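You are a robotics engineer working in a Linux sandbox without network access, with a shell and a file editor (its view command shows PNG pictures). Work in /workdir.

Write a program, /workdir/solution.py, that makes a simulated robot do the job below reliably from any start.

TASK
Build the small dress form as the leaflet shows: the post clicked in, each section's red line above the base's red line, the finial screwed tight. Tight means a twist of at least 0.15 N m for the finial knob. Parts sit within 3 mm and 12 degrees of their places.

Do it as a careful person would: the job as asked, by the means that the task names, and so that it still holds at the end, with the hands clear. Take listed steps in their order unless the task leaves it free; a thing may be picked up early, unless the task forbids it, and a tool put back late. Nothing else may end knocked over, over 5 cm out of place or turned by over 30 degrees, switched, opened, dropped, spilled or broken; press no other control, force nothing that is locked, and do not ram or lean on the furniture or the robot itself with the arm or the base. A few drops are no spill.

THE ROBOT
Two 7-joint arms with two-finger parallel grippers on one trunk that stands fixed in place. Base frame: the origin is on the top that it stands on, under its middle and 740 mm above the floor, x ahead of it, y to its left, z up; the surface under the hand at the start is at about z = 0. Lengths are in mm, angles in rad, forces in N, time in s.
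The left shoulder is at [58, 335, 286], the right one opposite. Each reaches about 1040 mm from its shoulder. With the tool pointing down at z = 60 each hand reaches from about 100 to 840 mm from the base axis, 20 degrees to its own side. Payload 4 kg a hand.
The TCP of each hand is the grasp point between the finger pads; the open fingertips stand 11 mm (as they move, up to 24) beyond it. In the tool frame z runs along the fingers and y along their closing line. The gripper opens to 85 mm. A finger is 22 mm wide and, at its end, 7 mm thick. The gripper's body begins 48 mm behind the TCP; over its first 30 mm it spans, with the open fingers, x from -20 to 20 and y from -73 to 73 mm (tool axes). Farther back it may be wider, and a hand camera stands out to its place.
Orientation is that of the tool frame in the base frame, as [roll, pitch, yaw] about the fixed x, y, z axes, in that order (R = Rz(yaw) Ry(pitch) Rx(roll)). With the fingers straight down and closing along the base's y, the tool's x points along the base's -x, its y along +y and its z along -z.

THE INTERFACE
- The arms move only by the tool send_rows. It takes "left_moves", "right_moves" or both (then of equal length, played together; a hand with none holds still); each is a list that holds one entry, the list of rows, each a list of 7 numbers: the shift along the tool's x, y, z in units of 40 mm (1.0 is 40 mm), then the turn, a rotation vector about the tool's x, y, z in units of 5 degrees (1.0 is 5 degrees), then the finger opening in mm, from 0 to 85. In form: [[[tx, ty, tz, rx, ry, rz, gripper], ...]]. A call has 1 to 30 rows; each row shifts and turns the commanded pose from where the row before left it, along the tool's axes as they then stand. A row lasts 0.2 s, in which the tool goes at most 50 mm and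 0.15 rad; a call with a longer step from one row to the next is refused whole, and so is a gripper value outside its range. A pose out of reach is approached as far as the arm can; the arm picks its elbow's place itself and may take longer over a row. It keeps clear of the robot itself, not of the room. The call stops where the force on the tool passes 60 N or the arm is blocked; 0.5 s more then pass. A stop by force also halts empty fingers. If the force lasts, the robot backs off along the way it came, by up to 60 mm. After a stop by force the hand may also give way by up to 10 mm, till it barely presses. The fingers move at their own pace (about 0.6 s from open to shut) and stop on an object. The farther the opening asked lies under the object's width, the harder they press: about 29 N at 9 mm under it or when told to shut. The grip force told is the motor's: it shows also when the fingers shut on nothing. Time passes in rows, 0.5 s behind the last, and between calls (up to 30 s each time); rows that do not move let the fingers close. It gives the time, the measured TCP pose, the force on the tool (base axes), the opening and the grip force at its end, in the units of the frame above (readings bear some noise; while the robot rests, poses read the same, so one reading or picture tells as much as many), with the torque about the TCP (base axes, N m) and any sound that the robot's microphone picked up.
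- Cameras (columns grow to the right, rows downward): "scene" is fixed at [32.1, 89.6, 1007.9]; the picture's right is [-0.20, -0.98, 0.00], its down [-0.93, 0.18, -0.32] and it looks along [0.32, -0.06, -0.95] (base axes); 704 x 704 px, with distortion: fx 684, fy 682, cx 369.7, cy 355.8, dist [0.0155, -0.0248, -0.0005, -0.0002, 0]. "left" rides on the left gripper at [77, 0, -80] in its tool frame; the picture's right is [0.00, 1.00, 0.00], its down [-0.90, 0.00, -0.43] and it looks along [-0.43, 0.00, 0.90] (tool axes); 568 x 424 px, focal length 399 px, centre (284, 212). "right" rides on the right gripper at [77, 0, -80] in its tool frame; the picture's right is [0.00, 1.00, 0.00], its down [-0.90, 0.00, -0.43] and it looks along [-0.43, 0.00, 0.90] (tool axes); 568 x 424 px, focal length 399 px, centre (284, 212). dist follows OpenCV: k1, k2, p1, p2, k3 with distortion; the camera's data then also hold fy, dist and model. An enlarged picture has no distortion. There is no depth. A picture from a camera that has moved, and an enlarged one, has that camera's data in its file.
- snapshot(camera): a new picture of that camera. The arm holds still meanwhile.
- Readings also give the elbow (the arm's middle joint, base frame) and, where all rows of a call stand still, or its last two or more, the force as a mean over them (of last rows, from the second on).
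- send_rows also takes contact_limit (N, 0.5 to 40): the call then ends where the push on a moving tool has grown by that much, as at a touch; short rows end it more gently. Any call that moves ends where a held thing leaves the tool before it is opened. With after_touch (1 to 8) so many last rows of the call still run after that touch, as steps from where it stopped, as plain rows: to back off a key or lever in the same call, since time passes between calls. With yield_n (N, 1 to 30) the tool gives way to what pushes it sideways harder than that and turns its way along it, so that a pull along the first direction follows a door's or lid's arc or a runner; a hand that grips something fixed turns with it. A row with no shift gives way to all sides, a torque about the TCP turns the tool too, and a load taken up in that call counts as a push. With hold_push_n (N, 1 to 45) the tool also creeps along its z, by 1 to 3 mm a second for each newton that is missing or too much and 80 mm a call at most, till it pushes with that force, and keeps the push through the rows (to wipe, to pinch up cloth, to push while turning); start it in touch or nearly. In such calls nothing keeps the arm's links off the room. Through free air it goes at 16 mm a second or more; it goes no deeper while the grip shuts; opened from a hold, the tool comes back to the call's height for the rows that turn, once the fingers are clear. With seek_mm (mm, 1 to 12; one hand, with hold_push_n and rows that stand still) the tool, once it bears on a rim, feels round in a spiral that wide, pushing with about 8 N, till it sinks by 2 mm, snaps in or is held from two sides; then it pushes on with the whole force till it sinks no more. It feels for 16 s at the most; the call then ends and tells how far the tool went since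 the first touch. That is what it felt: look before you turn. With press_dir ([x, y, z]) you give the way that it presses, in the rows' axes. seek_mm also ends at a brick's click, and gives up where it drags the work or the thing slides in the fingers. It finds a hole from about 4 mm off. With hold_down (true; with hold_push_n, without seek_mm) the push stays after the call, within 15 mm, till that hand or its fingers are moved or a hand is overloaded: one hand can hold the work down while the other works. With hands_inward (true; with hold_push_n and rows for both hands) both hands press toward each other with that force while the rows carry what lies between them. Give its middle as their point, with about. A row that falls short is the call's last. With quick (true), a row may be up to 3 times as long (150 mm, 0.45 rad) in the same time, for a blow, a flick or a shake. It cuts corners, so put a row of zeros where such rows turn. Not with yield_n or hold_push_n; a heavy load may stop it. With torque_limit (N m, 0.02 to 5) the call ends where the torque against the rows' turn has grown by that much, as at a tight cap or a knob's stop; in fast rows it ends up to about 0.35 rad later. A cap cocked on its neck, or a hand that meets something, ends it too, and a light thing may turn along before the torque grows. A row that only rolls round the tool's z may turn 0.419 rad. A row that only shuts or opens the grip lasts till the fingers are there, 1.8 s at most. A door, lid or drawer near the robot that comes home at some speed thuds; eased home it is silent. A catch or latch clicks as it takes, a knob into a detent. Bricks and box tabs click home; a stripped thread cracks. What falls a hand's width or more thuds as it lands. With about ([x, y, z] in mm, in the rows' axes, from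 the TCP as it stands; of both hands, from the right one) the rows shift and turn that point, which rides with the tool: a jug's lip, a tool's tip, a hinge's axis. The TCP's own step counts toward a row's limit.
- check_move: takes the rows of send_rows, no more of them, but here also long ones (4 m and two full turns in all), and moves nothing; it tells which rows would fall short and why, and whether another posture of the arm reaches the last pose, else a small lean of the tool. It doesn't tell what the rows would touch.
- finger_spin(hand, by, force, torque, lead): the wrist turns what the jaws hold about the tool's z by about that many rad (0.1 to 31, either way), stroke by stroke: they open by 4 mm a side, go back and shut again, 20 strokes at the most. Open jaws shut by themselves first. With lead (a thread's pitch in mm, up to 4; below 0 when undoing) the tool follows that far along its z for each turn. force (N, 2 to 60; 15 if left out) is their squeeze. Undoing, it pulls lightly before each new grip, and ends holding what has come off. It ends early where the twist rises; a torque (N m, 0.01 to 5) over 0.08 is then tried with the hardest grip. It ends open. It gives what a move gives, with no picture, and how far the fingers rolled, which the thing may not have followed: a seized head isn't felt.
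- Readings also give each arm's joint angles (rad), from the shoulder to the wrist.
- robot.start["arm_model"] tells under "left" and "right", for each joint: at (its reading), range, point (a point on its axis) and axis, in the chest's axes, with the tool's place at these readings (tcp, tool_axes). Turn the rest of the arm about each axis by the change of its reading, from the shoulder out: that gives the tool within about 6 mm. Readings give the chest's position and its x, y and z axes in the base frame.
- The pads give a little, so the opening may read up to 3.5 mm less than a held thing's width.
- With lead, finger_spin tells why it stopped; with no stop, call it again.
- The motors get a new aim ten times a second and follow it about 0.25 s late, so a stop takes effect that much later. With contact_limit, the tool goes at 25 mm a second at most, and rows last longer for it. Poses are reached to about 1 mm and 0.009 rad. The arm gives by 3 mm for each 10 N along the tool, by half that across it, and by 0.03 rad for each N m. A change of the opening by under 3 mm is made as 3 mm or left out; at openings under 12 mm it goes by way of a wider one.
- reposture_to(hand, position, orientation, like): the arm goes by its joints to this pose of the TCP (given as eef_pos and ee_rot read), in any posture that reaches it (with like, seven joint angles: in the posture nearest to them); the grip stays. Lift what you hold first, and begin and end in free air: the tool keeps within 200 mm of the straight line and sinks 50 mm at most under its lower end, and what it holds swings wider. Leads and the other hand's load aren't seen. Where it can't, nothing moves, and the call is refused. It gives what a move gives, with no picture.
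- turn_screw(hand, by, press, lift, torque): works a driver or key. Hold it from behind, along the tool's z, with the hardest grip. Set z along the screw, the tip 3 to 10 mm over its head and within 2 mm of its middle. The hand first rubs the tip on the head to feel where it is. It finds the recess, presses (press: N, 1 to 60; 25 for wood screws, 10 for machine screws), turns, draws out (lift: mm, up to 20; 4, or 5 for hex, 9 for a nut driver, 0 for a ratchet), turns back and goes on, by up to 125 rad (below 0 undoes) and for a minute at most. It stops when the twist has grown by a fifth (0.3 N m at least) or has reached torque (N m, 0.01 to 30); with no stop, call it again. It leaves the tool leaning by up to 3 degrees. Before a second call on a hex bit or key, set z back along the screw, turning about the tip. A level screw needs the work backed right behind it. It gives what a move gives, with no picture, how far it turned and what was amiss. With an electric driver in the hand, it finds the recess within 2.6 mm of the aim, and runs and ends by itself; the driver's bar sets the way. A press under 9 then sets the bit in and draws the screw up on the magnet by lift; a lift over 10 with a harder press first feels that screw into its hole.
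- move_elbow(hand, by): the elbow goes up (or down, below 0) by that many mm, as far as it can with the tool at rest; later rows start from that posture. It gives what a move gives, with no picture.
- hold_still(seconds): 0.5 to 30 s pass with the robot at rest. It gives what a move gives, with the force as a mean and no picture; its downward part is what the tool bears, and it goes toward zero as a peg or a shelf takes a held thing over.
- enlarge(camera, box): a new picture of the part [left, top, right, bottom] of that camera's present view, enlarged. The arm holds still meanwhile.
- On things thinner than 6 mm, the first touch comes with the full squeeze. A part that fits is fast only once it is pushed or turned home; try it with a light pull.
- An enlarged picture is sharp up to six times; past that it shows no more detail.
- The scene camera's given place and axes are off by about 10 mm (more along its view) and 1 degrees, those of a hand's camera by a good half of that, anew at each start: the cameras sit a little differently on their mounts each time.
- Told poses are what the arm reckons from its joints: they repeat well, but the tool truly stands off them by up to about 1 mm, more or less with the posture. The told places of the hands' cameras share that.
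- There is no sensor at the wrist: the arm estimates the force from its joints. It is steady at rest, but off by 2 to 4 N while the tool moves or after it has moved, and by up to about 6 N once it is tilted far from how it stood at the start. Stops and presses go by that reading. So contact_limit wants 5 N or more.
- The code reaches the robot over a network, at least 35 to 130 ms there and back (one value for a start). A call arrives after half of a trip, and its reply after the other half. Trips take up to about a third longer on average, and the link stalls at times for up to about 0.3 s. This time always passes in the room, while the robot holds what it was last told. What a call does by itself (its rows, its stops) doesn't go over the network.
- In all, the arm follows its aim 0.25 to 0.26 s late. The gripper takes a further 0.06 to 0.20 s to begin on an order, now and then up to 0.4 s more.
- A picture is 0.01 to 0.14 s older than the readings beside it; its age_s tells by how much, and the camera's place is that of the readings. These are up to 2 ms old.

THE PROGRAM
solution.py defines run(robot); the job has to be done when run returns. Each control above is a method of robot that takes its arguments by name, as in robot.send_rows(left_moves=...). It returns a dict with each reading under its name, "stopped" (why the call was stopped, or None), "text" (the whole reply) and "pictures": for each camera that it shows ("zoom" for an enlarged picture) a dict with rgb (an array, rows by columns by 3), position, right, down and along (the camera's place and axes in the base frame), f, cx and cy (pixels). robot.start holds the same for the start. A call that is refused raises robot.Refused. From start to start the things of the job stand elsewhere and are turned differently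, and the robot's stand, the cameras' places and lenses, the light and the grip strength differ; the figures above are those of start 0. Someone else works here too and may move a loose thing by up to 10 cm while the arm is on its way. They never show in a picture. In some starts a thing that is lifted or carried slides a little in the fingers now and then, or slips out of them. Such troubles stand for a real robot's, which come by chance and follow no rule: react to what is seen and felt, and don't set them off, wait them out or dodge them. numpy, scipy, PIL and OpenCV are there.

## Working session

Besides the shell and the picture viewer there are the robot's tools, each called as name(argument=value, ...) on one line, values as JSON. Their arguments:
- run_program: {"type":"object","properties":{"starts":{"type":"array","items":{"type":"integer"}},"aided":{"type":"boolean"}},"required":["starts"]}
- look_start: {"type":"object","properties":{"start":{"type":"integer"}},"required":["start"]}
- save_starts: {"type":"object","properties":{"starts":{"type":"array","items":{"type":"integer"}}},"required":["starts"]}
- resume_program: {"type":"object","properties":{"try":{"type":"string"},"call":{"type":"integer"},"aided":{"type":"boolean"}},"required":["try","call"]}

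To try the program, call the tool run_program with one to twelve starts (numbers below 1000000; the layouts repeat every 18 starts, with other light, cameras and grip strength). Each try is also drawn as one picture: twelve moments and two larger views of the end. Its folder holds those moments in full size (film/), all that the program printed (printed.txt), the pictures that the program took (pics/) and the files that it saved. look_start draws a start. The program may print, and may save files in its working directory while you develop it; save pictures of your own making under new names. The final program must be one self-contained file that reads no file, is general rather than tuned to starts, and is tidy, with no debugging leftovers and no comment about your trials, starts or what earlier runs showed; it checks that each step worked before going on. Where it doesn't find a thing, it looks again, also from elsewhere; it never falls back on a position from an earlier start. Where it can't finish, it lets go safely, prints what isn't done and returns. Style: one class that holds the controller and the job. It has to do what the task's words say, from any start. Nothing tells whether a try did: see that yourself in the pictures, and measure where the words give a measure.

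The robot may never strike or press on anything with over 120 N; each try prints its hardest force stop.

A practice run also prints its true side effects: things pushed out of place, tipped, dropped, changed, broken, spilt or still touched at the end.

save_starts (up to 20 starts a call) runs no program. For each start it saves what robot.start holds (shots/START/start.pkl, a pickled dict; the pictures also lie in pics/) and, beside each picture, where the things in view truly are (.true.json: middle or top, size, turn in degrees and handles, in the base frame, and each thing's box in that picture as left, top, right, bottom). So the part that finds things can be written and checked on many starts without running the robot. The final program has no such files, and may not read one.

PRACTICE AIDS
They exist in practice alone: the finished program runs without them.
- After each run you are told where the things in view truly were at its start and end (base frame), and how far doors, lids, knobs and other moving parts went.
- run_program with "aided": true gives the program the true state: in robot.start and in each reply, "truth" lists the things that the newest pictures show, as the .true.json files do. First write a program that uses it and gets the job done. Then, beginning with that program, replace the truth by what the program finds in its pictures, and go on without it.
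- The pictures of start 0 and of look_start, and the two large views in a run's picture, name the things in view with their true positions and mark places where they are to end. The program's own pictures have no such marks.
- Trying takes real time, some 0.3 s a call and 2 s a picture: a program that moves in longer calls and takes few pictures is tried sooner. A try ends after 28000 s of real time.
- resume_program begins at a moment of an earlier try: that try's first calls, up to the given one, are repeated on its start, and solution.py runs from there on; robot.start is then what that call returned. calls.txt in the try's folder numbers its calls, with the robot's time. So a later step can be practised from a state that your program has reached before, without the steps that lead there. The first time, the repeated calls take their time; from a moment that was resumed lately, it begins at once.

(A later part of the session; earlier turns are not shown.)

```bash
cd /workdir && cat d_job.py
```

```text
    # Looking

    def view(self, point, yaw, lean, distance):
        """The tool pose from which the camera looks at a point."""
        tool = leaning(yaw, lean)
        camera = tool @ LENS
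        return frame(tool[:3, :3], point - camera[:3, 2] * distance - camera[:3, 3])

    def go_to_any(self, hand, goals, costs=0.0):
        """Travels to the easiest of some poses."""
        cost, q = self.rate(hand, self.obstacles(hand), np.array(goals)[:, None], [self.state[hand + "_width"]])
        cost = cost + costs
        return any(self.travel(hand, goals[i], q[i]) for i in np.argsort(cost)[:3] if np.isfinite(cost[i]))

    def park(self, hand):
        if abs(self.aim[hand][1, 3]) < 440 or self.aim[hand][2, 3] < 400:
            self.go_to_any(hand, [leaning(-yaw * SIDE[hand], 0, (250, 470 * SIDE[hand], 430)) for yaw in (0, 60, 120)])

    def calibrate(self, hand):
        """Finds how the camera sits on the hand, from views of the base all round."""
        shape, middle, views = SHAPES["base"], self.poses["base"][:3, 3] + 20 * UP, []
        for yaw, lean, distance in ((150, 25, 400), (150, 0, 270), (90, 0, 270), (30, 0, 270), (-30, 0, 270), (-60, -20, 300)):
            goals = [self.view(middle, -SIDE[hand] * (yaw + more), lean, distance) for more in (0, -20, 20)]
            if self.go_to_any(hand, goals, np.array([0, 0.5, 0.5])):
                shot = self.picture(hand, middle, 100)
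                pose, score = fit(shape, self.poses["base"], [shot], self.mounts, (15, 15, 15, 2, 2, 5), (16, 10, 6, 3, 2, 1.2, 1))
                self.log("calibrate", shape, pose, shot, score)
                if score > 0.45:
                    views.append((shot.told, inv(shot.told @ self.mounts[hand]) @ pose @ lift(20)))

        def misses(x):
            base = inv(frame(turn(UP * x[8]) @ self.poses["base"][:3, :3], (x[6], x[7], 20)))
            gaps = np.array([untwist(base @ told @ twist(x[:6]) @ seen) for told, seen in views])
            return np.concatenate([(gaps * [1, 1, 0.5, 50, 50, 100]).ravel(), x[:6] * np.repeat([0.05, 25], 3)])

        answer = least_squares(misses, [0] * 6 + [*middle[:2], 0], loss="soft_l1", f_scale=0.5)
        print(hand, answer.x[:3], answer.x[3:6] * 1000, answer.x[6:], np.abs(answer.fun[:-6]).reshape(-1, 6).max(0), len(views))
        self.mounts[hand] = twist(answer.x[:6])
        self.poses["base"] = frame(turn(UP * answer.x[8]) @ self.poses["base"][:3, :3], (*answer.x[6:8], 0))

    def close_up(self, hand, name, pose):
        shape = SHAPES[name]
        if name == "post":
            return self.picture(hand)
        return self.picture(hand, carry(pose, UP * shape.height / 2), 1.25 * shape.radii.max() + 10)

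    def measure(self, name, pose, shots, doubt):
        """Fits a part's pose to pictures, starting `doubt` mm or so from it."""
        tilt = 1.5 * doubt if name != "post" else 0.5 * doubt
        slack = (doubt, doubt, doubt, tilt, tilt, 1e-3 if name in ("disc", "finial") else 1.5 * doubt)
        reaches = [reach for reach in (12, 8, 5, 3, 2, 1.5, 1, 1) if reach <= 2 * doubt]
        pose, score = fit(SHAPES[name], pose, shots, self.mounts, slack, reaches)
        self.log(name, SHAPES[name], pose, shots[-1], score)
        return pose, score

    # Planning

    def seat(self, name):
        """Where a part sits in the finished form."""
        stack = [*SECTIONS, "disc", "finial"]
        height = 0 if name == "post" else 43.8 + sum(SHAPES[below].height for below in stack[:stack.index(name)])
        return self.poses["base"] @ lift(SOCKET_FLOOR + height)

    def entry(self, name):
        """How far over its seat a part is clear of what it goes into or onto."""
        top = 28 if name == "post" else SOCKET_FLOOR + SHAPES["post"].height
        return top - self.seat(name)[2, 3]

    def rate_grips(self, hand, name, choice, places, rise, taking):
        """Cost and posture for each grip at each place, to take the part up there or to put it down."""
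        routes = np.array([[lift(rise) @ tool, lift(rise / 2) @ tool, tool, tool @ lift(-BACK_OFF)]
                           for grip in choice for tool in places @ grip.pose])
        cost, q = self.rate(hand, self.obstacles(hand, name), routes[:, ::-1] if taking else routes,
                            (choice[0].width, choice[0].gape))
        return cost.reshape(len(choice), -1), q.reshape(len(choice), -1, 7)

    def free_spots(self, name):
        """Flat, free places near a part where it can be stood."""
        radius = SHAPES[name].radii.max()
        size = int(2 * (radius + 10) / CELL)
        flat = ndimage.maximum_filter(self.floor, size) == ndimage.minimum_filter(self.floor, size)
        cells = np.argwhere(flat[::8, ::8]) * 8
        spots = np.column_stack([cells * CELL + GRID, self.floor[tuple(cells.T)]])
        spots = spots[(np.abs(spots[:, :2] - (340, 0)) < (200, 520)).all(1)]
        spots = spots[self.obstacles("left", name).query(spots + 20 * UP)[0] > radius + 35]
        chosen = []
        for spot in spots[np.argsort(norm(spots - self.poses[name][:3, 3], axis=1))]:
            if all(norm(spot - other) > 75 for other in chosen):
                chosen.append(spot)
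        return np.array(chosen[:14])

    def plan(self, name, shunned):
        """The next leg for a part: hand, grip, and the place to stand it for a new grip (None: onto the form)."""
        choice, turns = grips(name), SYMMETRY[name]
        take, put, legs = {}, {}, []
        extra = np.array([grip.cost for grip in choice])
        for hand in HANDS:
            take[hand] = self.rate_grips(hand, name, choice, self.poses[name] @ turns, 60, True)[0].min(1) + extra
            take[hand] += [3 * shunned.count((hand, i)) for i in range(len(choice))]
            put[hand] = self.rate_grips(hand, name, choice, self.seat(name) @ turns, self.entry(name) + 25, False)[0].min(1)
            if name == "finial":
                put[hand][1:] = np.inf
            legs += [(cost, hand, i, None) for i, cost in enumerate(take[hand] + put[hand])]
        least, last_hand, last = min((cost + extra[i], hand, i) for hand in HANDS for i, cost in enumerate(put[hand]))
        if name != "post" and min(leg[0] for leg in legs) > least + 3:
            spots = self.free_spots(name)
            places = np.array([frame(at=spot) @ yaw for spot in spots for yaw in ROUND[::2]])
            again = self.rate_grips(last_hand, name, [choice[last]], places, 60, True)[0].reshape(len(spots), -1)
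            if len(turns) > 1:
                again[:] = again.min(1, keepdims=True)
            again = (again + norm(spots - self.poses[name][:3, 3], axis=1)[:, None] / 400).ravel() + least + 1.5
            good = np.argsort(again)[:24]
            for hand in HANDS:
                first = [i for i in np.argsort(take[hand])[:4] if np.isfinite(take[hand][i])]
                if first:
                    costs = self.rate_grips(hand, name, [choice[i] for i in first], places[good], 60, False)[0] + again[good]
                    legs += [(take[hand][i] + row.min(), hand, i, places[good[row.argmin()]]) for i, row in zip(first, costs)]
        cost, *leg = min(legs, key=lambda leg: leg[0])
        print("plan", name, round(cost, 2), round(least, 2), leg[0], desc(choice[leg[1]]), None if leg[2] is None else leg[2][:3, 3])
        return leg if np.isfinite(cost) else None

    # Handling

    def take(self, hand, name, grip):
        """Picks a part up, looking at it again on the way in."""
        (cost,), (q,) = self.rate_grips(hand, name, [grip], self.poses[name] @ SYMMETRY[name], 60, True)
        tool = SYMMETRY[name][cost.argmin()] @ grip.pose
        self.jaws(hand, grip.gape)
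        if not self.travel(hand, self.poses[name] @ tool @ lift(-BACK_OFF), q[cost.argmin()]):
            return False
        shots = []
        for back, doubt in ((30, 4), (0, 2), (0, 1.5)):
            shots.append(self.close_up(hand, name, self.poses[name]))
            self.poses[name], score = self.measure(name, self.poses[name], shots[-2:], doubt)
            self.glide(hand, self.poses[name] @ tool @ lift(-back), 5, contact_limit=10)
        brief(self, hand, "at")
        width = self.jaws(hand, 0)
        brief(self, hand, "shut")
        self.held = SimpleNamespace(hand=hand, name=name, grip=grip, width=width, pose=inv(self.aim[hand]) @ self.poses.pop(name))
        self.held.pose[1, 3] -= carry(self.held.pose @ grip.pose, (0, 0, 0))[1]
        self.glide(hand, lift(60) @ self.aim[hand], 12)
        brief(self, hand, "up")
        return self.check_hold(3)

    def check_hold(self, doubt):
        """Measures how the held part sits in the fingers; tells whether it is still there."""
        held = self.held
        shot = self.close_up(held.hand, held.name, self.aim[held.hand] @ held.pose)
        pose, score = self.measure(held.name, self.aim[held.hand] @ held.pose, [shot], doubt)
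        print("   in hand moved", untwist(inv(self.aim[held.hand] @ held.pose) @ pose) * [1, 1, 1, 57, 57, 57])
        held.pose = inv(self.aim[held.hand]) @ pose
        return score > 0.4

    def bring(self, places, rise):
        """Carries the held part to `rise` over the easiest of the places, and tells which that is."""
        held = self.held
        grip = SimpleNamespace(**{**vars(held.grip), "pose": inv(held.pose)})
        (cost,), (q,) = self.rate_grips(held.hand, held.name, [held.grip], places, rise, False)
        for i in np.argsort(cost)[:3]:
            if np.isfinite(cost[i]) and self.travel(held.hand, lift(rise) @ places[i] @ grip.pose, q[i]):
                return places[i]
        return None

    def steer(self, pose, stride=10.0, **options):
        """Moves the held part straight to a pose."""
        return self.glide(self.held.hand, pose @ inv(self.held.pose), stride, **options)

    def press(self, force, rows=3, **options):
        """Pushes the held part straight down."""
        hand = self.held.hand
        reply = self.rest(hand, rows, hold_push_n=force, press_dir=(-self.aim[hand][2, :3]).tolist(), **options)
        self.aim[hand] = self.reading(hand)
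        brief(self, hand, "press")
        return reply

    def release(self):
        held, self.held = self.held, None
        self.poses[held.name] = self.aim[held.hand] @ held.pose
        self.jaws(held.hand, held.grip.gape)
        self.glide(held.hand, self.aim[held.hand] @ lift(-BACK_OFF), 12)

    def stand(self, place):
        """Stands the held part on the table or a board."""
        hand = self.held.hand
        self.bring(place[None], 60)
        self.check_hold(2)
        self.steer(lift(5) @ place, 5, contact_limit=10)
        self.steer(lift(-5) @ place, 0.8, contact_limit=5)
        brief(self, hand, "stood")
        self.release()

    def click_post(self):
        hand, entry = self.held.hand, self.entry("post")
        seat = self.bring(self.seat("post") @ SYMMETRY["post"], entry + 40)
        turned = inv(self.poses["base"]) @ seat
        for over in (15, 3):
            self.check_hold(2)
            shot = self.picture(hand, self.poses["base"][:3, 3] + 20 * UP, 85)
            base, score = fit(SHAPES["base"], self.poses["base"], [shot], self.mounts, (3, 3, 0.3, 0.1, 0.1, 1), (3, 2, 1.5, 1))
            self.log("base", SHAPES["base"], base, shot, score)
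            print(untwist(inv(self.poses["base"]) @ base))
            self.steer(lift(entry + over) @ base @ turned, 5, contact_limit=10)
        self.picture(hand, self.poses["base"][:3, 3] + 28 * UP, 30)
        brief(self, hand, "over")
        self.press(15, seek_mm=4)
        print((self.aim[hand] @ self.held.pose)[:3, 3])
        self.press(30)
        print((self.aim[hand] @ self.held.pose)[:3, 3])
        self.picture(hand, self.poses["base"][:3, 3] + 28 * UP, 30)
        self.release()
        shot = self.picture(hand)
        print(self.measure("post", self.poses["post"], [shot], 3))

    def find_post(self, hand):
        """Measures the post's tip from two places side by side."""
        start, shots = self.aim[hand], []
        for side in (-25, 25):
            self.glide(hand, start @ frame(at=(0, side, 0)), 15)
            shots.append(self.picture(hand, carry(self.poses["post"], UP * 215), 45))
        pose, score = fit(SHAPES["post"], self.poses["post"], shots, self.mounts, (2, 2, 1, 0.1, 0.1, 0.5), (3, 2, 1.5, 1, 1))
        for shot in shots:
            self.log("tip", SHAPES["post"], pose, shot, score)
        print("   post off", untwist(inv(self.poses["post"]) @ pose))
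        return pose[:3, 3] - self.poses["post"][:3, 3]

    def thread(self, name):
        hand, entry = self.held.hand, self.entry(name)
        seat = self.bring(self.seat(name) @ SYMMETRY[name], entry + 25)
        self.check_hold(2)
        seat = frame(at=self.find_post(hand)) @ seat
        self.steer(lift(entry + 25) @ seat)
        self.steer(lift(entry + 3) @ seat, 5, contact_limit=8)
        self.picture(hand)
        brief(self, hand, "over")
        if name == "finial":
            return self.screw(seat)
        for attempt in range(4):
            self.steer(lift(max(0, entry - 28)) @ seat, 1.5, contact_limit=6)
            brief(self, hand, "down")
            now = self.aim[hand] @ self.held.pose
            print("   height over seat", now[2, 3] - seat[2, 3], "entry", entry)
            if now[2, 3] - seat[2, 3] < max(0, entry - 28) + 3:
                break
            self.press(8, seek_mm=3)
            now = self.aim[hand] @ self.held.pose
            seat = frame(at=(now - seat)[:3, 3] * [1, 1, 0]) @ seat
            if now[2, 3] - seat[2, 3] < max(0, entry - 28) + 3:
                break
        if now[2, 3] - seat[2, 3] > 6:
            self.steer(lift(5) @ seat, 4, contact_limit=12)
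            brief(self, hand, "slid")
        self.steer(lift(-4) @ seat, 1, contact_limit=7)
        brief(self, hand, "seated")
        print("   height over seat", (self.aim[hand] @ self.held.pose)[2, 3] - seat[2, 3])
        self.release()
        self.poses[name] = self.seat(name)
        self.picture(hand)

    def screw(self, seat):
        hand = self.held.hand
        self.steer(lift(-3) @ seat, 0.7, contact_limit=5)
        brief(self, hand, "touch")
        print("   height over seat", (self.aim[hand] @ self.held.pose)[2, 3] - seat[2, 3])
        self.picture(hand, seat[:3, 3] + 10 * UP, 40)
```

```bash
cd /workdir && cat tw.py e3.py e4.py f1.py tile.py; ls runs; cat shots/0/pics/*scene*.true.json | head -150
```

```text
import pickle, time
np.set_printoptions(precision=2,suppress=True,linewidth=200)
NAMES={'dress form base':'base','form post':'post','neck disc':'disc','finial knob':'finial',**{n+' section':n for n in SECTIONS}}
def true_pose(name,t):
    R=spun(t['yaw'])
    if name=='post' and t['tilt']>45: R=R@spun(90,(1,0,0))
    if name=='finial' and t['tilt']>45: R=R@spun(t['tilt'],(0,1,0))
    return frame(at=t['centre'])@R@lift(-SHAPES[name].height/2)
def true_world(b,T):
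    b.poses={NAMES[n]:true_pose(NAMES[n],t) for n,t in T.items() if n in NAMES}
    xy=np.moveaxis(np.indices(GRID_SHAPE),0,-1)*CELL+GRID; room=[]
    for n,t in T.items():
        if 'board' in n:
            l=(xy-t['centre'][:2])@spun(t['yaw'])[:2,:2]; b.floor[(np.abs(l)<np.array(t['size'][:2])/2+4).all(-1)]=9
        if 'leaflet' in n:
            u,s=np.meshgrid(np.linspace(-210,210,43),np.linspace(0,1,30)); 
            room.append(carry(frame(at=[*t['centre'][:2],0])@spun(t['yaw']),np.column_stack([u.ravel(),-96.5+135*s.ravel(),265*s.ravel()])))
            y,z=np.meshgrid(np.arange(-900,900,20),np.arange(0,1000,20)); room.append(np.column_stack([y.ravel()*0+t['centre'][0]+93,y.ravel(),z.ravel()]))
        if 'shorts' in n:
            c=np.array(t['corners'],float); u,v=[a.ravel()[:,None] for a in np.meshgrid(*[np.linspace(0,1,20)]*2)]
            p=(c[0]*(1-u)+c[1]*u)*(1-v)+(c[3]*(1-u)+c[2]*u)*v
            room+=[p*[1,1,0]+UP*z for z in (20,60,100)]
    x,z=np.meshgrid(np.arange(-100,900,20),np.arange(0,1000,20)); room.append(np.column_stack([x.ravel(),x.ravel()*0+T['post parts board']['centre'][1]-445,z.ravel()]))
    b.room=np.vstack(room)
def brief(b,h,tag=''):
    r=b.state
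    t=[l for l in r['text'].split('\n') if not any(l.startswith(k) for k in('chest','left_','right_','time_s','left joints','right joints'))]
    print(' ',tag,'t',r['time_s'],h,r[h+'_eef_pos'],'F',r[h+'_force'],'M',r[h+'_moment'],'w',r[h+'_width'],r[h+'_finger_force'],'q',r[h+'_joint angles'],'|',r['stopped'],'|',t)
def draw(shape,pose,shot,mount,k=1.0):
    im=cv2.resize(np.ascontiguousarray(shot.rgb),None,fx=k,fy=k,interpolation=cv2.INTER_CUBIC)
    tc=inv(shot.told@mount)@pose; P,_,K=outline(shape,inv(tc)[:3,3]); L=carry(tc,P)
    for uv,kind in zip(pixels(shot,L[L[:,2]>20]),K[L[:,2]>20]):
        if np.abs(uv).max()<3000: cv2.circle(im,tuple(int(round(x*16)) for x in (uv+.5)*k-.5),14,[(0,255,255),(0,255,0),(255,255,0),(255,0,255)][kind],-1,cv2.LINE_AA,4)
    return im
def sheet(ims,out,cols=3):
    from PIL import Image
    ims=[cv2.resize(i,(ims[0].shape[1],ims[0].shape[0])) for i in ims]; ims+=[ims[0]*0]*(-len(ims)%cols)
    Image.fromarray(np.vstack([np.hstack(ims[i:i+cols]) for i in range(0,len(ims),cols)])).save(out)
def desc(g):
    p=g.pose; yaw=np.degrees(np.arctan2(p[0,1],-p[1,1])); R=(spun(-yaw)@p); return f'y{yaw:.0f} L{np.degrees(np.arctan2(R[0,2],-R[2,2])):.0f} {p[0,3]:.0f},{p[2,3]:.0f}'
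LOG=[]
def _log(s,tag,shape,pose,shot,score):
    im=draw(shape,pose,shot,s.mounts[shot.hand]); cv2.putText(im,f'{len(LOG)} {tag} {score:.2f}',(5,22),0,.7,(255,255,0),2); LOG.append(im)
    print('   fit',len(LOG)-1,tag,round(score,2),carry(pose,UP*shape.height/2),'tilt',np.degrees(np.arccos(np.clip(pose[2,2],-1,1))).round(1),'yaw',np.degrees(np.arctan2(pose[1,0],pose[0,0])).round(1))
DressFormBuilder.log=_log
def flush():
    for i in range(0,len(LOG),16): sheet([cv2.resize(x,(426,318),interpolation=cv2.INTER_AREA) for x in LOG[i:i+16]],f'log{i//16}.png',4)
def save(b,f='state.pkl'): pickle.dump({k:v for k,v in vars(b).items() if k not in('robot','state','links','chest')},open(f,'wb'))
def load_shot(path,hand,width):
    import json
    from PIL import Image
    j=json.load(open(path+'.json')); axes=Rotation.from_matrix(np.column_stack([j['right'],j['down'],j['along']])).as_matrix()
    return SimpleNamespace(hand=hand,rgb=np.array(Image.open(path+'.png').convert('RGB')),told=frame(axes,j['position']),f=j['f'],cache={},centre=np.array([j['cx'],j['cy']])-.5,width=width)
def run(robot):
    b=DressFormBuilder(robot); T={t['name']:t for t in robot.start['truth']}
    try:
        for h in HANDS: b.glide(h,lift(max(0,420-b.aim[h][2,3]))@b.aim[h])
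        import json,glob
        true_world(b,T)
        for h in HANDS: b.park(h); brief(b,h,'park')
        for h in HANDS: b.calibrate(h); b.park(h)
        h,i,place=b.plan('post',[])
        print(b.take(h,'post',grips('post')[i])); b.click_post(); b.park(h); save(b)
    finally: flush()
def run(robot):
    b=DressFormBuilder(SimpleNamespace(start={**pickle.load(open('/workdir/shots/0/start.pkl','rb')),**robot.start})); b.robot=robot
    st=pickle.load(open('/workdir/runs/009_start0/state.pkl','rb')); st.pop('aim'); vars(b).update(st)
    b.poses['base'][:2,3]=397.3,9.1
    b.poses['post']=b.seat('post')
    try:
        for name in (*SECTIONS,'disc','finial'):
            for k in range(3):
                h,i,place=b.plan(name,[])
                b.park(HANDS[h=='left'])
                print(b.take(h,name,grips(name)[i]))
                if place is None: b.thread(name); break
                b.stand(place)
        save(b)
    finally: flush()
import json,glob
class Fake:
    def __init__(s,n): s.start=pickle.load(open(f'shots/{n}/start.pkl','rb'))
def load(n):
    T={}
    for f in glob.glob(f'shots/{n}/pics/*.true.json'):
        for t in json.load(open(f))['things']: T[t['name']]=t
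    b=DressFormBuilder(Fake(n)); true_world(b,T)
    for h in HANDS:
        g=leaning(-120*SIDE[h],0,(250,480*SIDE[h],420)); c,q=b.reach(h,cKDTree(STAND),g[None,None]); b.state=dict(b.state); b.state[h+'_joint angles']=q[0]; b.aim[h]=g
    return b,T
def desc(g):
    p=g.pose; yaw=np.degrees(np.arctan2(p[0,1],-p[1,1])); R=(spun(-yaw)@p); return f'y{yaw:.0f} L{np.degrees(np.arctan2(R[0,2],-R[2,2])):.0f} {p[0,3]:.0f},{p[2,3]:.0f}'
if __name__=='__main__':
  for n in SHAPES:
    if n!='base': print(n,[desc(g) for g in grips(n)])
  for n in range(18):
    b,T=load(n); B=b.poses['base']; print(n,B[:2,3],T['dress form base']['yaw']); t0=time.time()
    z=4
    for name in ('post',*SECTIONS,'disc','finial'):
        seat=B@lift(z); out=[]
        for h in HANDS:
            tree=b.obstacles(h,name); G=grips(name); S=SYMMETRY[name]
            rise=40 if name=='post' else 248+15-z
            routes=[[lift(rise)@seat@s@g.pose,lift(rise/2)@seat@s@g.pose,seat@s@g.pose,seat@s@g.pose@lift(-70)] for g in G for s in S]
            c,q=b.rate(h,tree,routes,[G[0].width,G[0].gape]); c=c.reshape(len(G),-1).min(1)+[g.cost for g in G]
            if name=='post' and name in b.poses:
                P=b.poses[name]; routes=[[P@s@g.pose@lift(-70),P@s@g.pose,lift(60)@P@s@g.pose] for g in G for s in S]
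                c+=b.rate(h,tree,routes,[G[0].width,G[0].gape])[0].reshape(len(G),-1).min(1)
            i=c.argmin(); out.append(f'{h[0]} {c[i]:.1f} {desc(G[i])} n{np.isfinite(c).sum()}')
        print('   ',name,out)
        b.poses[name]=seat; z+=43.8 if name=='post' else SHAPES[name].height
    print(time.time()-t0)
import sys
from PIL import Image, ImageDraw
def tile(files,out,cols=3,w=None):
    ims=[Image.open(f).convert('RGB') for f in files]
    if w: ims=[i.resize((w,int(i.height*w/i.width))) for i in ims]
    cw=max(i.width for i in ims); ch=max(i.height for i in ims)
    rows=(len(ims)+cols-1)//cols
    W=Image.new('RGB',(cw*cols,ch*rows))
    for k,(i,f) in enumerate(zip(ims,files)):
        W.paste(i,(cw*(k%cols),ch*(k//cols))); ImageDraw.Draw(W).text((cw*(k%cols)+3,ch*(k//cols)+3),'/'.join(f.split('/')[-3:]),fill=(255,255,0))
    W.save(out)
if __name__=='__main__':
    tile(sys.argv[4:],sys.argv[1],int(sys.argv[2]),int(sys.argv[3]) or None)
002_start1
003_start5
004_start0
005_start0
006_start10
007_start2
008_start11
009_start0
010_start0
{"time_s": 0.0, "things": [{"name": "dress form base", "centre": [397.0, 10.0, 14.0], "size": [150.0, 150.0, 28.0], "yaw": 89.0, "tilt": 0, "foot_top_z": [0.0, 28.0], "box": [311, 294, 408, 387]}, {"name": "hip section", "centre": [248.0, 357.0, 31.0], "size": [88.0, 55.0, 45.0], "yaw": 27.0, "tilt": 13, "foot_top_z": [-3.0, 64.0], "box": [109, 447, 166, 505]}, {"name": "waist section", "centre": [417.0, 219.0, 32.0], "size": [78.0, 50.0, 45.0], "yaw": -106.0, "tilt": 0, "foot_top_z": [9.0, 54.0], "box": [194, 328, 248, 368]}, {"name": "bust section", "centre": [292.0, 233.0, 30.0], "size": [80.0, 55.0, 42.0], "yaw": 61.0, "tilt": 0, "foot_top_z": [9.0, 51.0], "box": [191, 407, 248, 450]}, {"name": "shoulder section", "centre":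 [490.0, 341.0, 30.0], "size": [90.0, 50.0, 48.0], "yaw": 113.0, "tilt": 12, "foot_top_z": [-2.0, 62.0], "box": [106, 301, 164, 343]}, {"name": "neck disc", "centre": [276.0, -205.0, 14.0], "size": [32.0, 32.0, 10.0], "yaw": 70.0, "tilt": 0, "foot_top_z": [9.0, 19.0], "box": [504, 377, 526, 399]}, {"name": "form post", "centre": [407.0, -278.0, 27.0], "size": [28.0, 28.0, 244.0], "yaw": -1.0, "tilt": 90, "foot_top_z": [13.0, 41.0], "box": [462, 282, 616, 314]}, {"name": "finial knob", "centre": [332.0, -269.0, 22.0], "size": [27.0, 27.0, 34.0], "yaw": 151.0, "tilt": 93, "foot_top_z": [8.0, 37.0], "box": [537, 330, 557, 354]}, {"name": "torso parts board", "centre": [363.0, 288.0, 5.0], "size": [270.0, 220.0, 9.0], "yaw": -91.0, "tilt": 0, "foot_top_z": [0.0, 9.0], "box": [86, 313, 282, 483]}, {"name": "dress form leaflet", "centre": [608.0, -21.0, 133.0], "size": [420.0, 193.0, 265.0], "yaw": -87.0, "tilt": 0, "foot_top_z": [0.0, 265.0], "box": [183, 65, 492, 299]}, {"name": "blue sample shorts", "centre": [350.0, 543.0, 31.0], "corners": [[214.0, 505.0, 14.0], [422.0, 458.0, 67.0], [462.0, 568.0, 5.0], [322.0, 648.0, 9.0]], "top_z": 102.0, "own_corners": [[308.0, 503.0, 1.0], [435.0, 531.0, 2.0], [400.0, 580.0, 2.0], [264.0, 590.0, 1.0]], "lies_open": 0.23, "neck": [353.0, 651.0, 4.0], "box": [-2, 356, 68, 521]}, {"name": "post parts board", "centre": [362.0, -277.0, 14.0], "size": [280.0, 200.0, 27.0], "yaw": -91.0, "tilt": 0, "foot_top_z": [0.0, 27.0], "box": [443, 258, 649, 405]}]}
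```

View /workdir/start0/pics/000_scene.png

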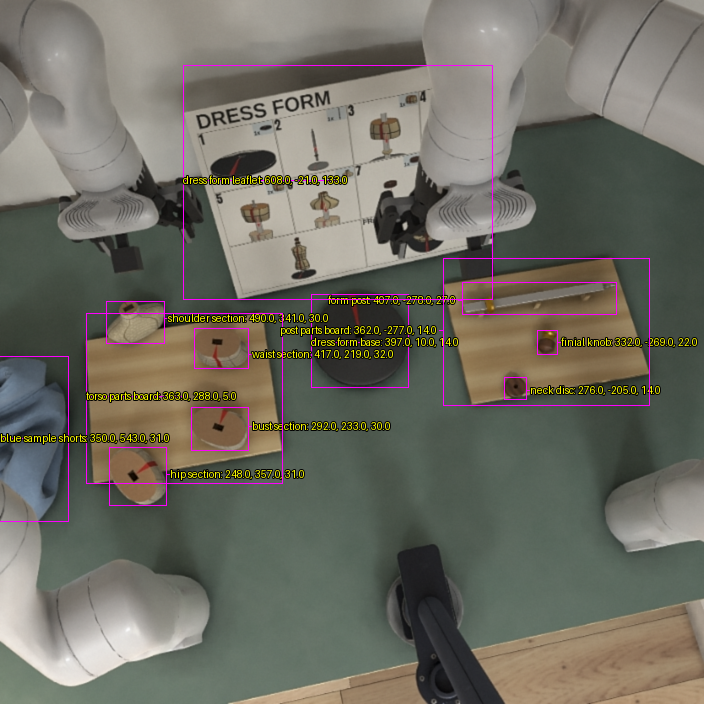

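```bash
cd /workdir && ls runs/010_start0 runs/010_start0/pics | head -100; tail -30 runs/010_start0/calls.txt | cut -c1-250; tail -30 runs/010_start0/printed.txt | cut -c1-400
```

```text
runs/010_start0:
calls.txt
film
film.png
log0.png
log1.png
log2.png
log3.png
pics
printed.txt
solution.py

runs/010_start0/pics:
093_zoom.json
093_zoom.png
095_zoom.json
095_zoom.png
098_zoom.json
098_zoom.png
102_zoom.json
102_zoom.png
107_zoom.json
107_zoom.png
109_zoom.json
109_zoom.png
111_zoom.json
111_zoom.png
115_left.json
115_left.png
123_left.json
123_left.png
127_zoom.json
127_zoom.png
129_zoom.json
129_zoom.png
131_zoom.json
131_zoom.png
136_zoom.json
136_zoom.png
140_zoom.json
140_zoom.png
149_zoom.json
149_zoom.png
151_zoom.json
151_zoom.png
154_zoom.json
154_zoom.png
158_zoom.json
158_zoom.png
162_zoom.json
162_zoom.png
165_zoom.json
165_zoom.png
167_zoom.json
167_zoom.png
170_left.json
170_left.png
178_left.json
178_left.png
182_zoom.json
182_zoom.png
184_zoom.json
184_zoom.png
186_zoom.json
186_zoom.png
190_zoom.json
190_zoom.png
195_zoom.json
195_zoom.png
197_zoom.json
197_zoom.png
199_zoom.json
199_zoom.png
202_left.json
202_left.png
210_left.json
210_left.png
213_zoom.json
213_zoom.png
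215_zoom.json
215_zoom.png
217_zoom.json
217_zoom.png
222_zoom.json
222_zoom.png
225_zoom.json
225_zoom.png
227_zoom.json
227_zoom.png
229_zoom.json
229_zoom.png
232_left.json
232_left.png
239_left.json
239_left.png
242_zoom.json
242_zoom.png
244_zoom.json
244_zoom.png
246_zoom.json
266 467.4 s send_rows
267 468.4 s send_rows
268 478.4 s send_rows
269 481.2 s reposture_to
270 483.6 s reposture_to
271 487.6 s reposture_to
272 487.7 s enlarge
273 490.2 s send_rows
274 490.2 s enlarge
275 492.0 s send_rows
276 492.1 s enlarge
277 492.9 s send_rows
278 494.3 s send_rows
279 495.8 s send_rows
280 495.9 s enlarge
281 499.9 s reposture_to
282 507.7 s reposture_to
283 512.2 s reposture_to
284 514.7 s reposture_to
285 517.1 s reposture_to
286 525.0 s reposture_to
287 530.8 s reposture_to
288 533.6 s reposture_to
289 536.3 s reposture_to
290 544.1 s reposture_to
291 544.1 s enlarge
292 545.1 s send_rows
293 545.2 s enlarge
294 546.5 s send_rows
295 546.6 s enlarge
   fit 49 finial 0.19 [ 346.32 -337.15   80.21] tilt 4.2 yaw -120.4
   in hand moved [-0.67 -0.65 -1.25  0.5  -0.39  0.  ]
  stood t 466.3 left [324.4, -281.5, 57.9] F [0.8, 0.1, 0.1] M [0.16, 0.09, -0.09] w 0.0 21.8 q [1.047, 1.485, 1.911, 0.038, -2.264, 1.906, -0.716] | None | []
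plan finial 0.9 0.17 left y0 L0 0,36 None
   fit 50 finial 0.05 [ 318.47 -284.17   36.47] tilt 13.7 yaw 146.2
   fit 51 finial 0.05 [ 318.61 -283.92   36.5 ] tilt 13.9 yaw 146.2
   fit 52 finial 0.04 [ 318.65 -283.82   36.55] tilt 14.1 yaw 146.2
  at t 492.9 left [315.9, -279.8, 53.7] F [0.7, -0.5, -0.3] M [0.27, -0.04, -0.04] w 52.8 0.2 q [1.157, 0.923, -0.073, 1.286, 0.168, 0.698, -0.705] | None | []
  shut t 494.3 left [316.0, -279.7, 53.6] F [0.7, -0.6, -0.3] M [0.28, -0.03, -0.04] w 0.0 23.0 q [1.157, 0.923, -0.073, 1.286, 0.168, 0.698, -0.705] | None | []
  up t 495.8 left [315.7, -279.1, 114.2] F [-0.3, 2.3, -1.5] M [-0.18, -0.19, -0.25] w 0.0 23.1 q [1.152, 0.84, -0.086, 1.244, 0.155, 0.824, -0.689] | None | []
   fit 53 finial 0.03 [ 317.9  -282.97   96.29] tilt 14.2 yaw 146.0
   in hand moved [ 0.11  0.    0.06  0.04  0.02 -0.  ]
False
   fit 54 finial 0.22 [396.63   8.44 295.91] tilt 0.3 yaw 14.1
   in hand moved [-0.84 -0.08 -0.51 -0.03 -0.23  0.  ]
   fit 55 tip 0.09 [398.23   9.85 131.75] tilt 0.0 yaw 88.9
   fit 56 tip 0.09 [398.23   9.85 131.75] tilt 0.0 yaw 88.9
   post off [ 0.77 -0.92 -0.25 -0.    0.    0.  ]
Traceback (most recent call last):
  File "solution.py", line 879, in run
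    if place is None: b.thread(name); break
                      ~~~~~~~~^^^^^^
  File "solution.py", line 779, in thread
    seat = frame(at=self.find_post(hand)) @ seat
           ~~~~~~~~~~~~~~~~~~~~~~~~~~~~~~~^~~~~~
ValueError: matmul: Input operand 1 does not have enough dimensions (has 0, gufunc core with signature (n?,k),(k,m?)->(n?,m?) requires 1)
```

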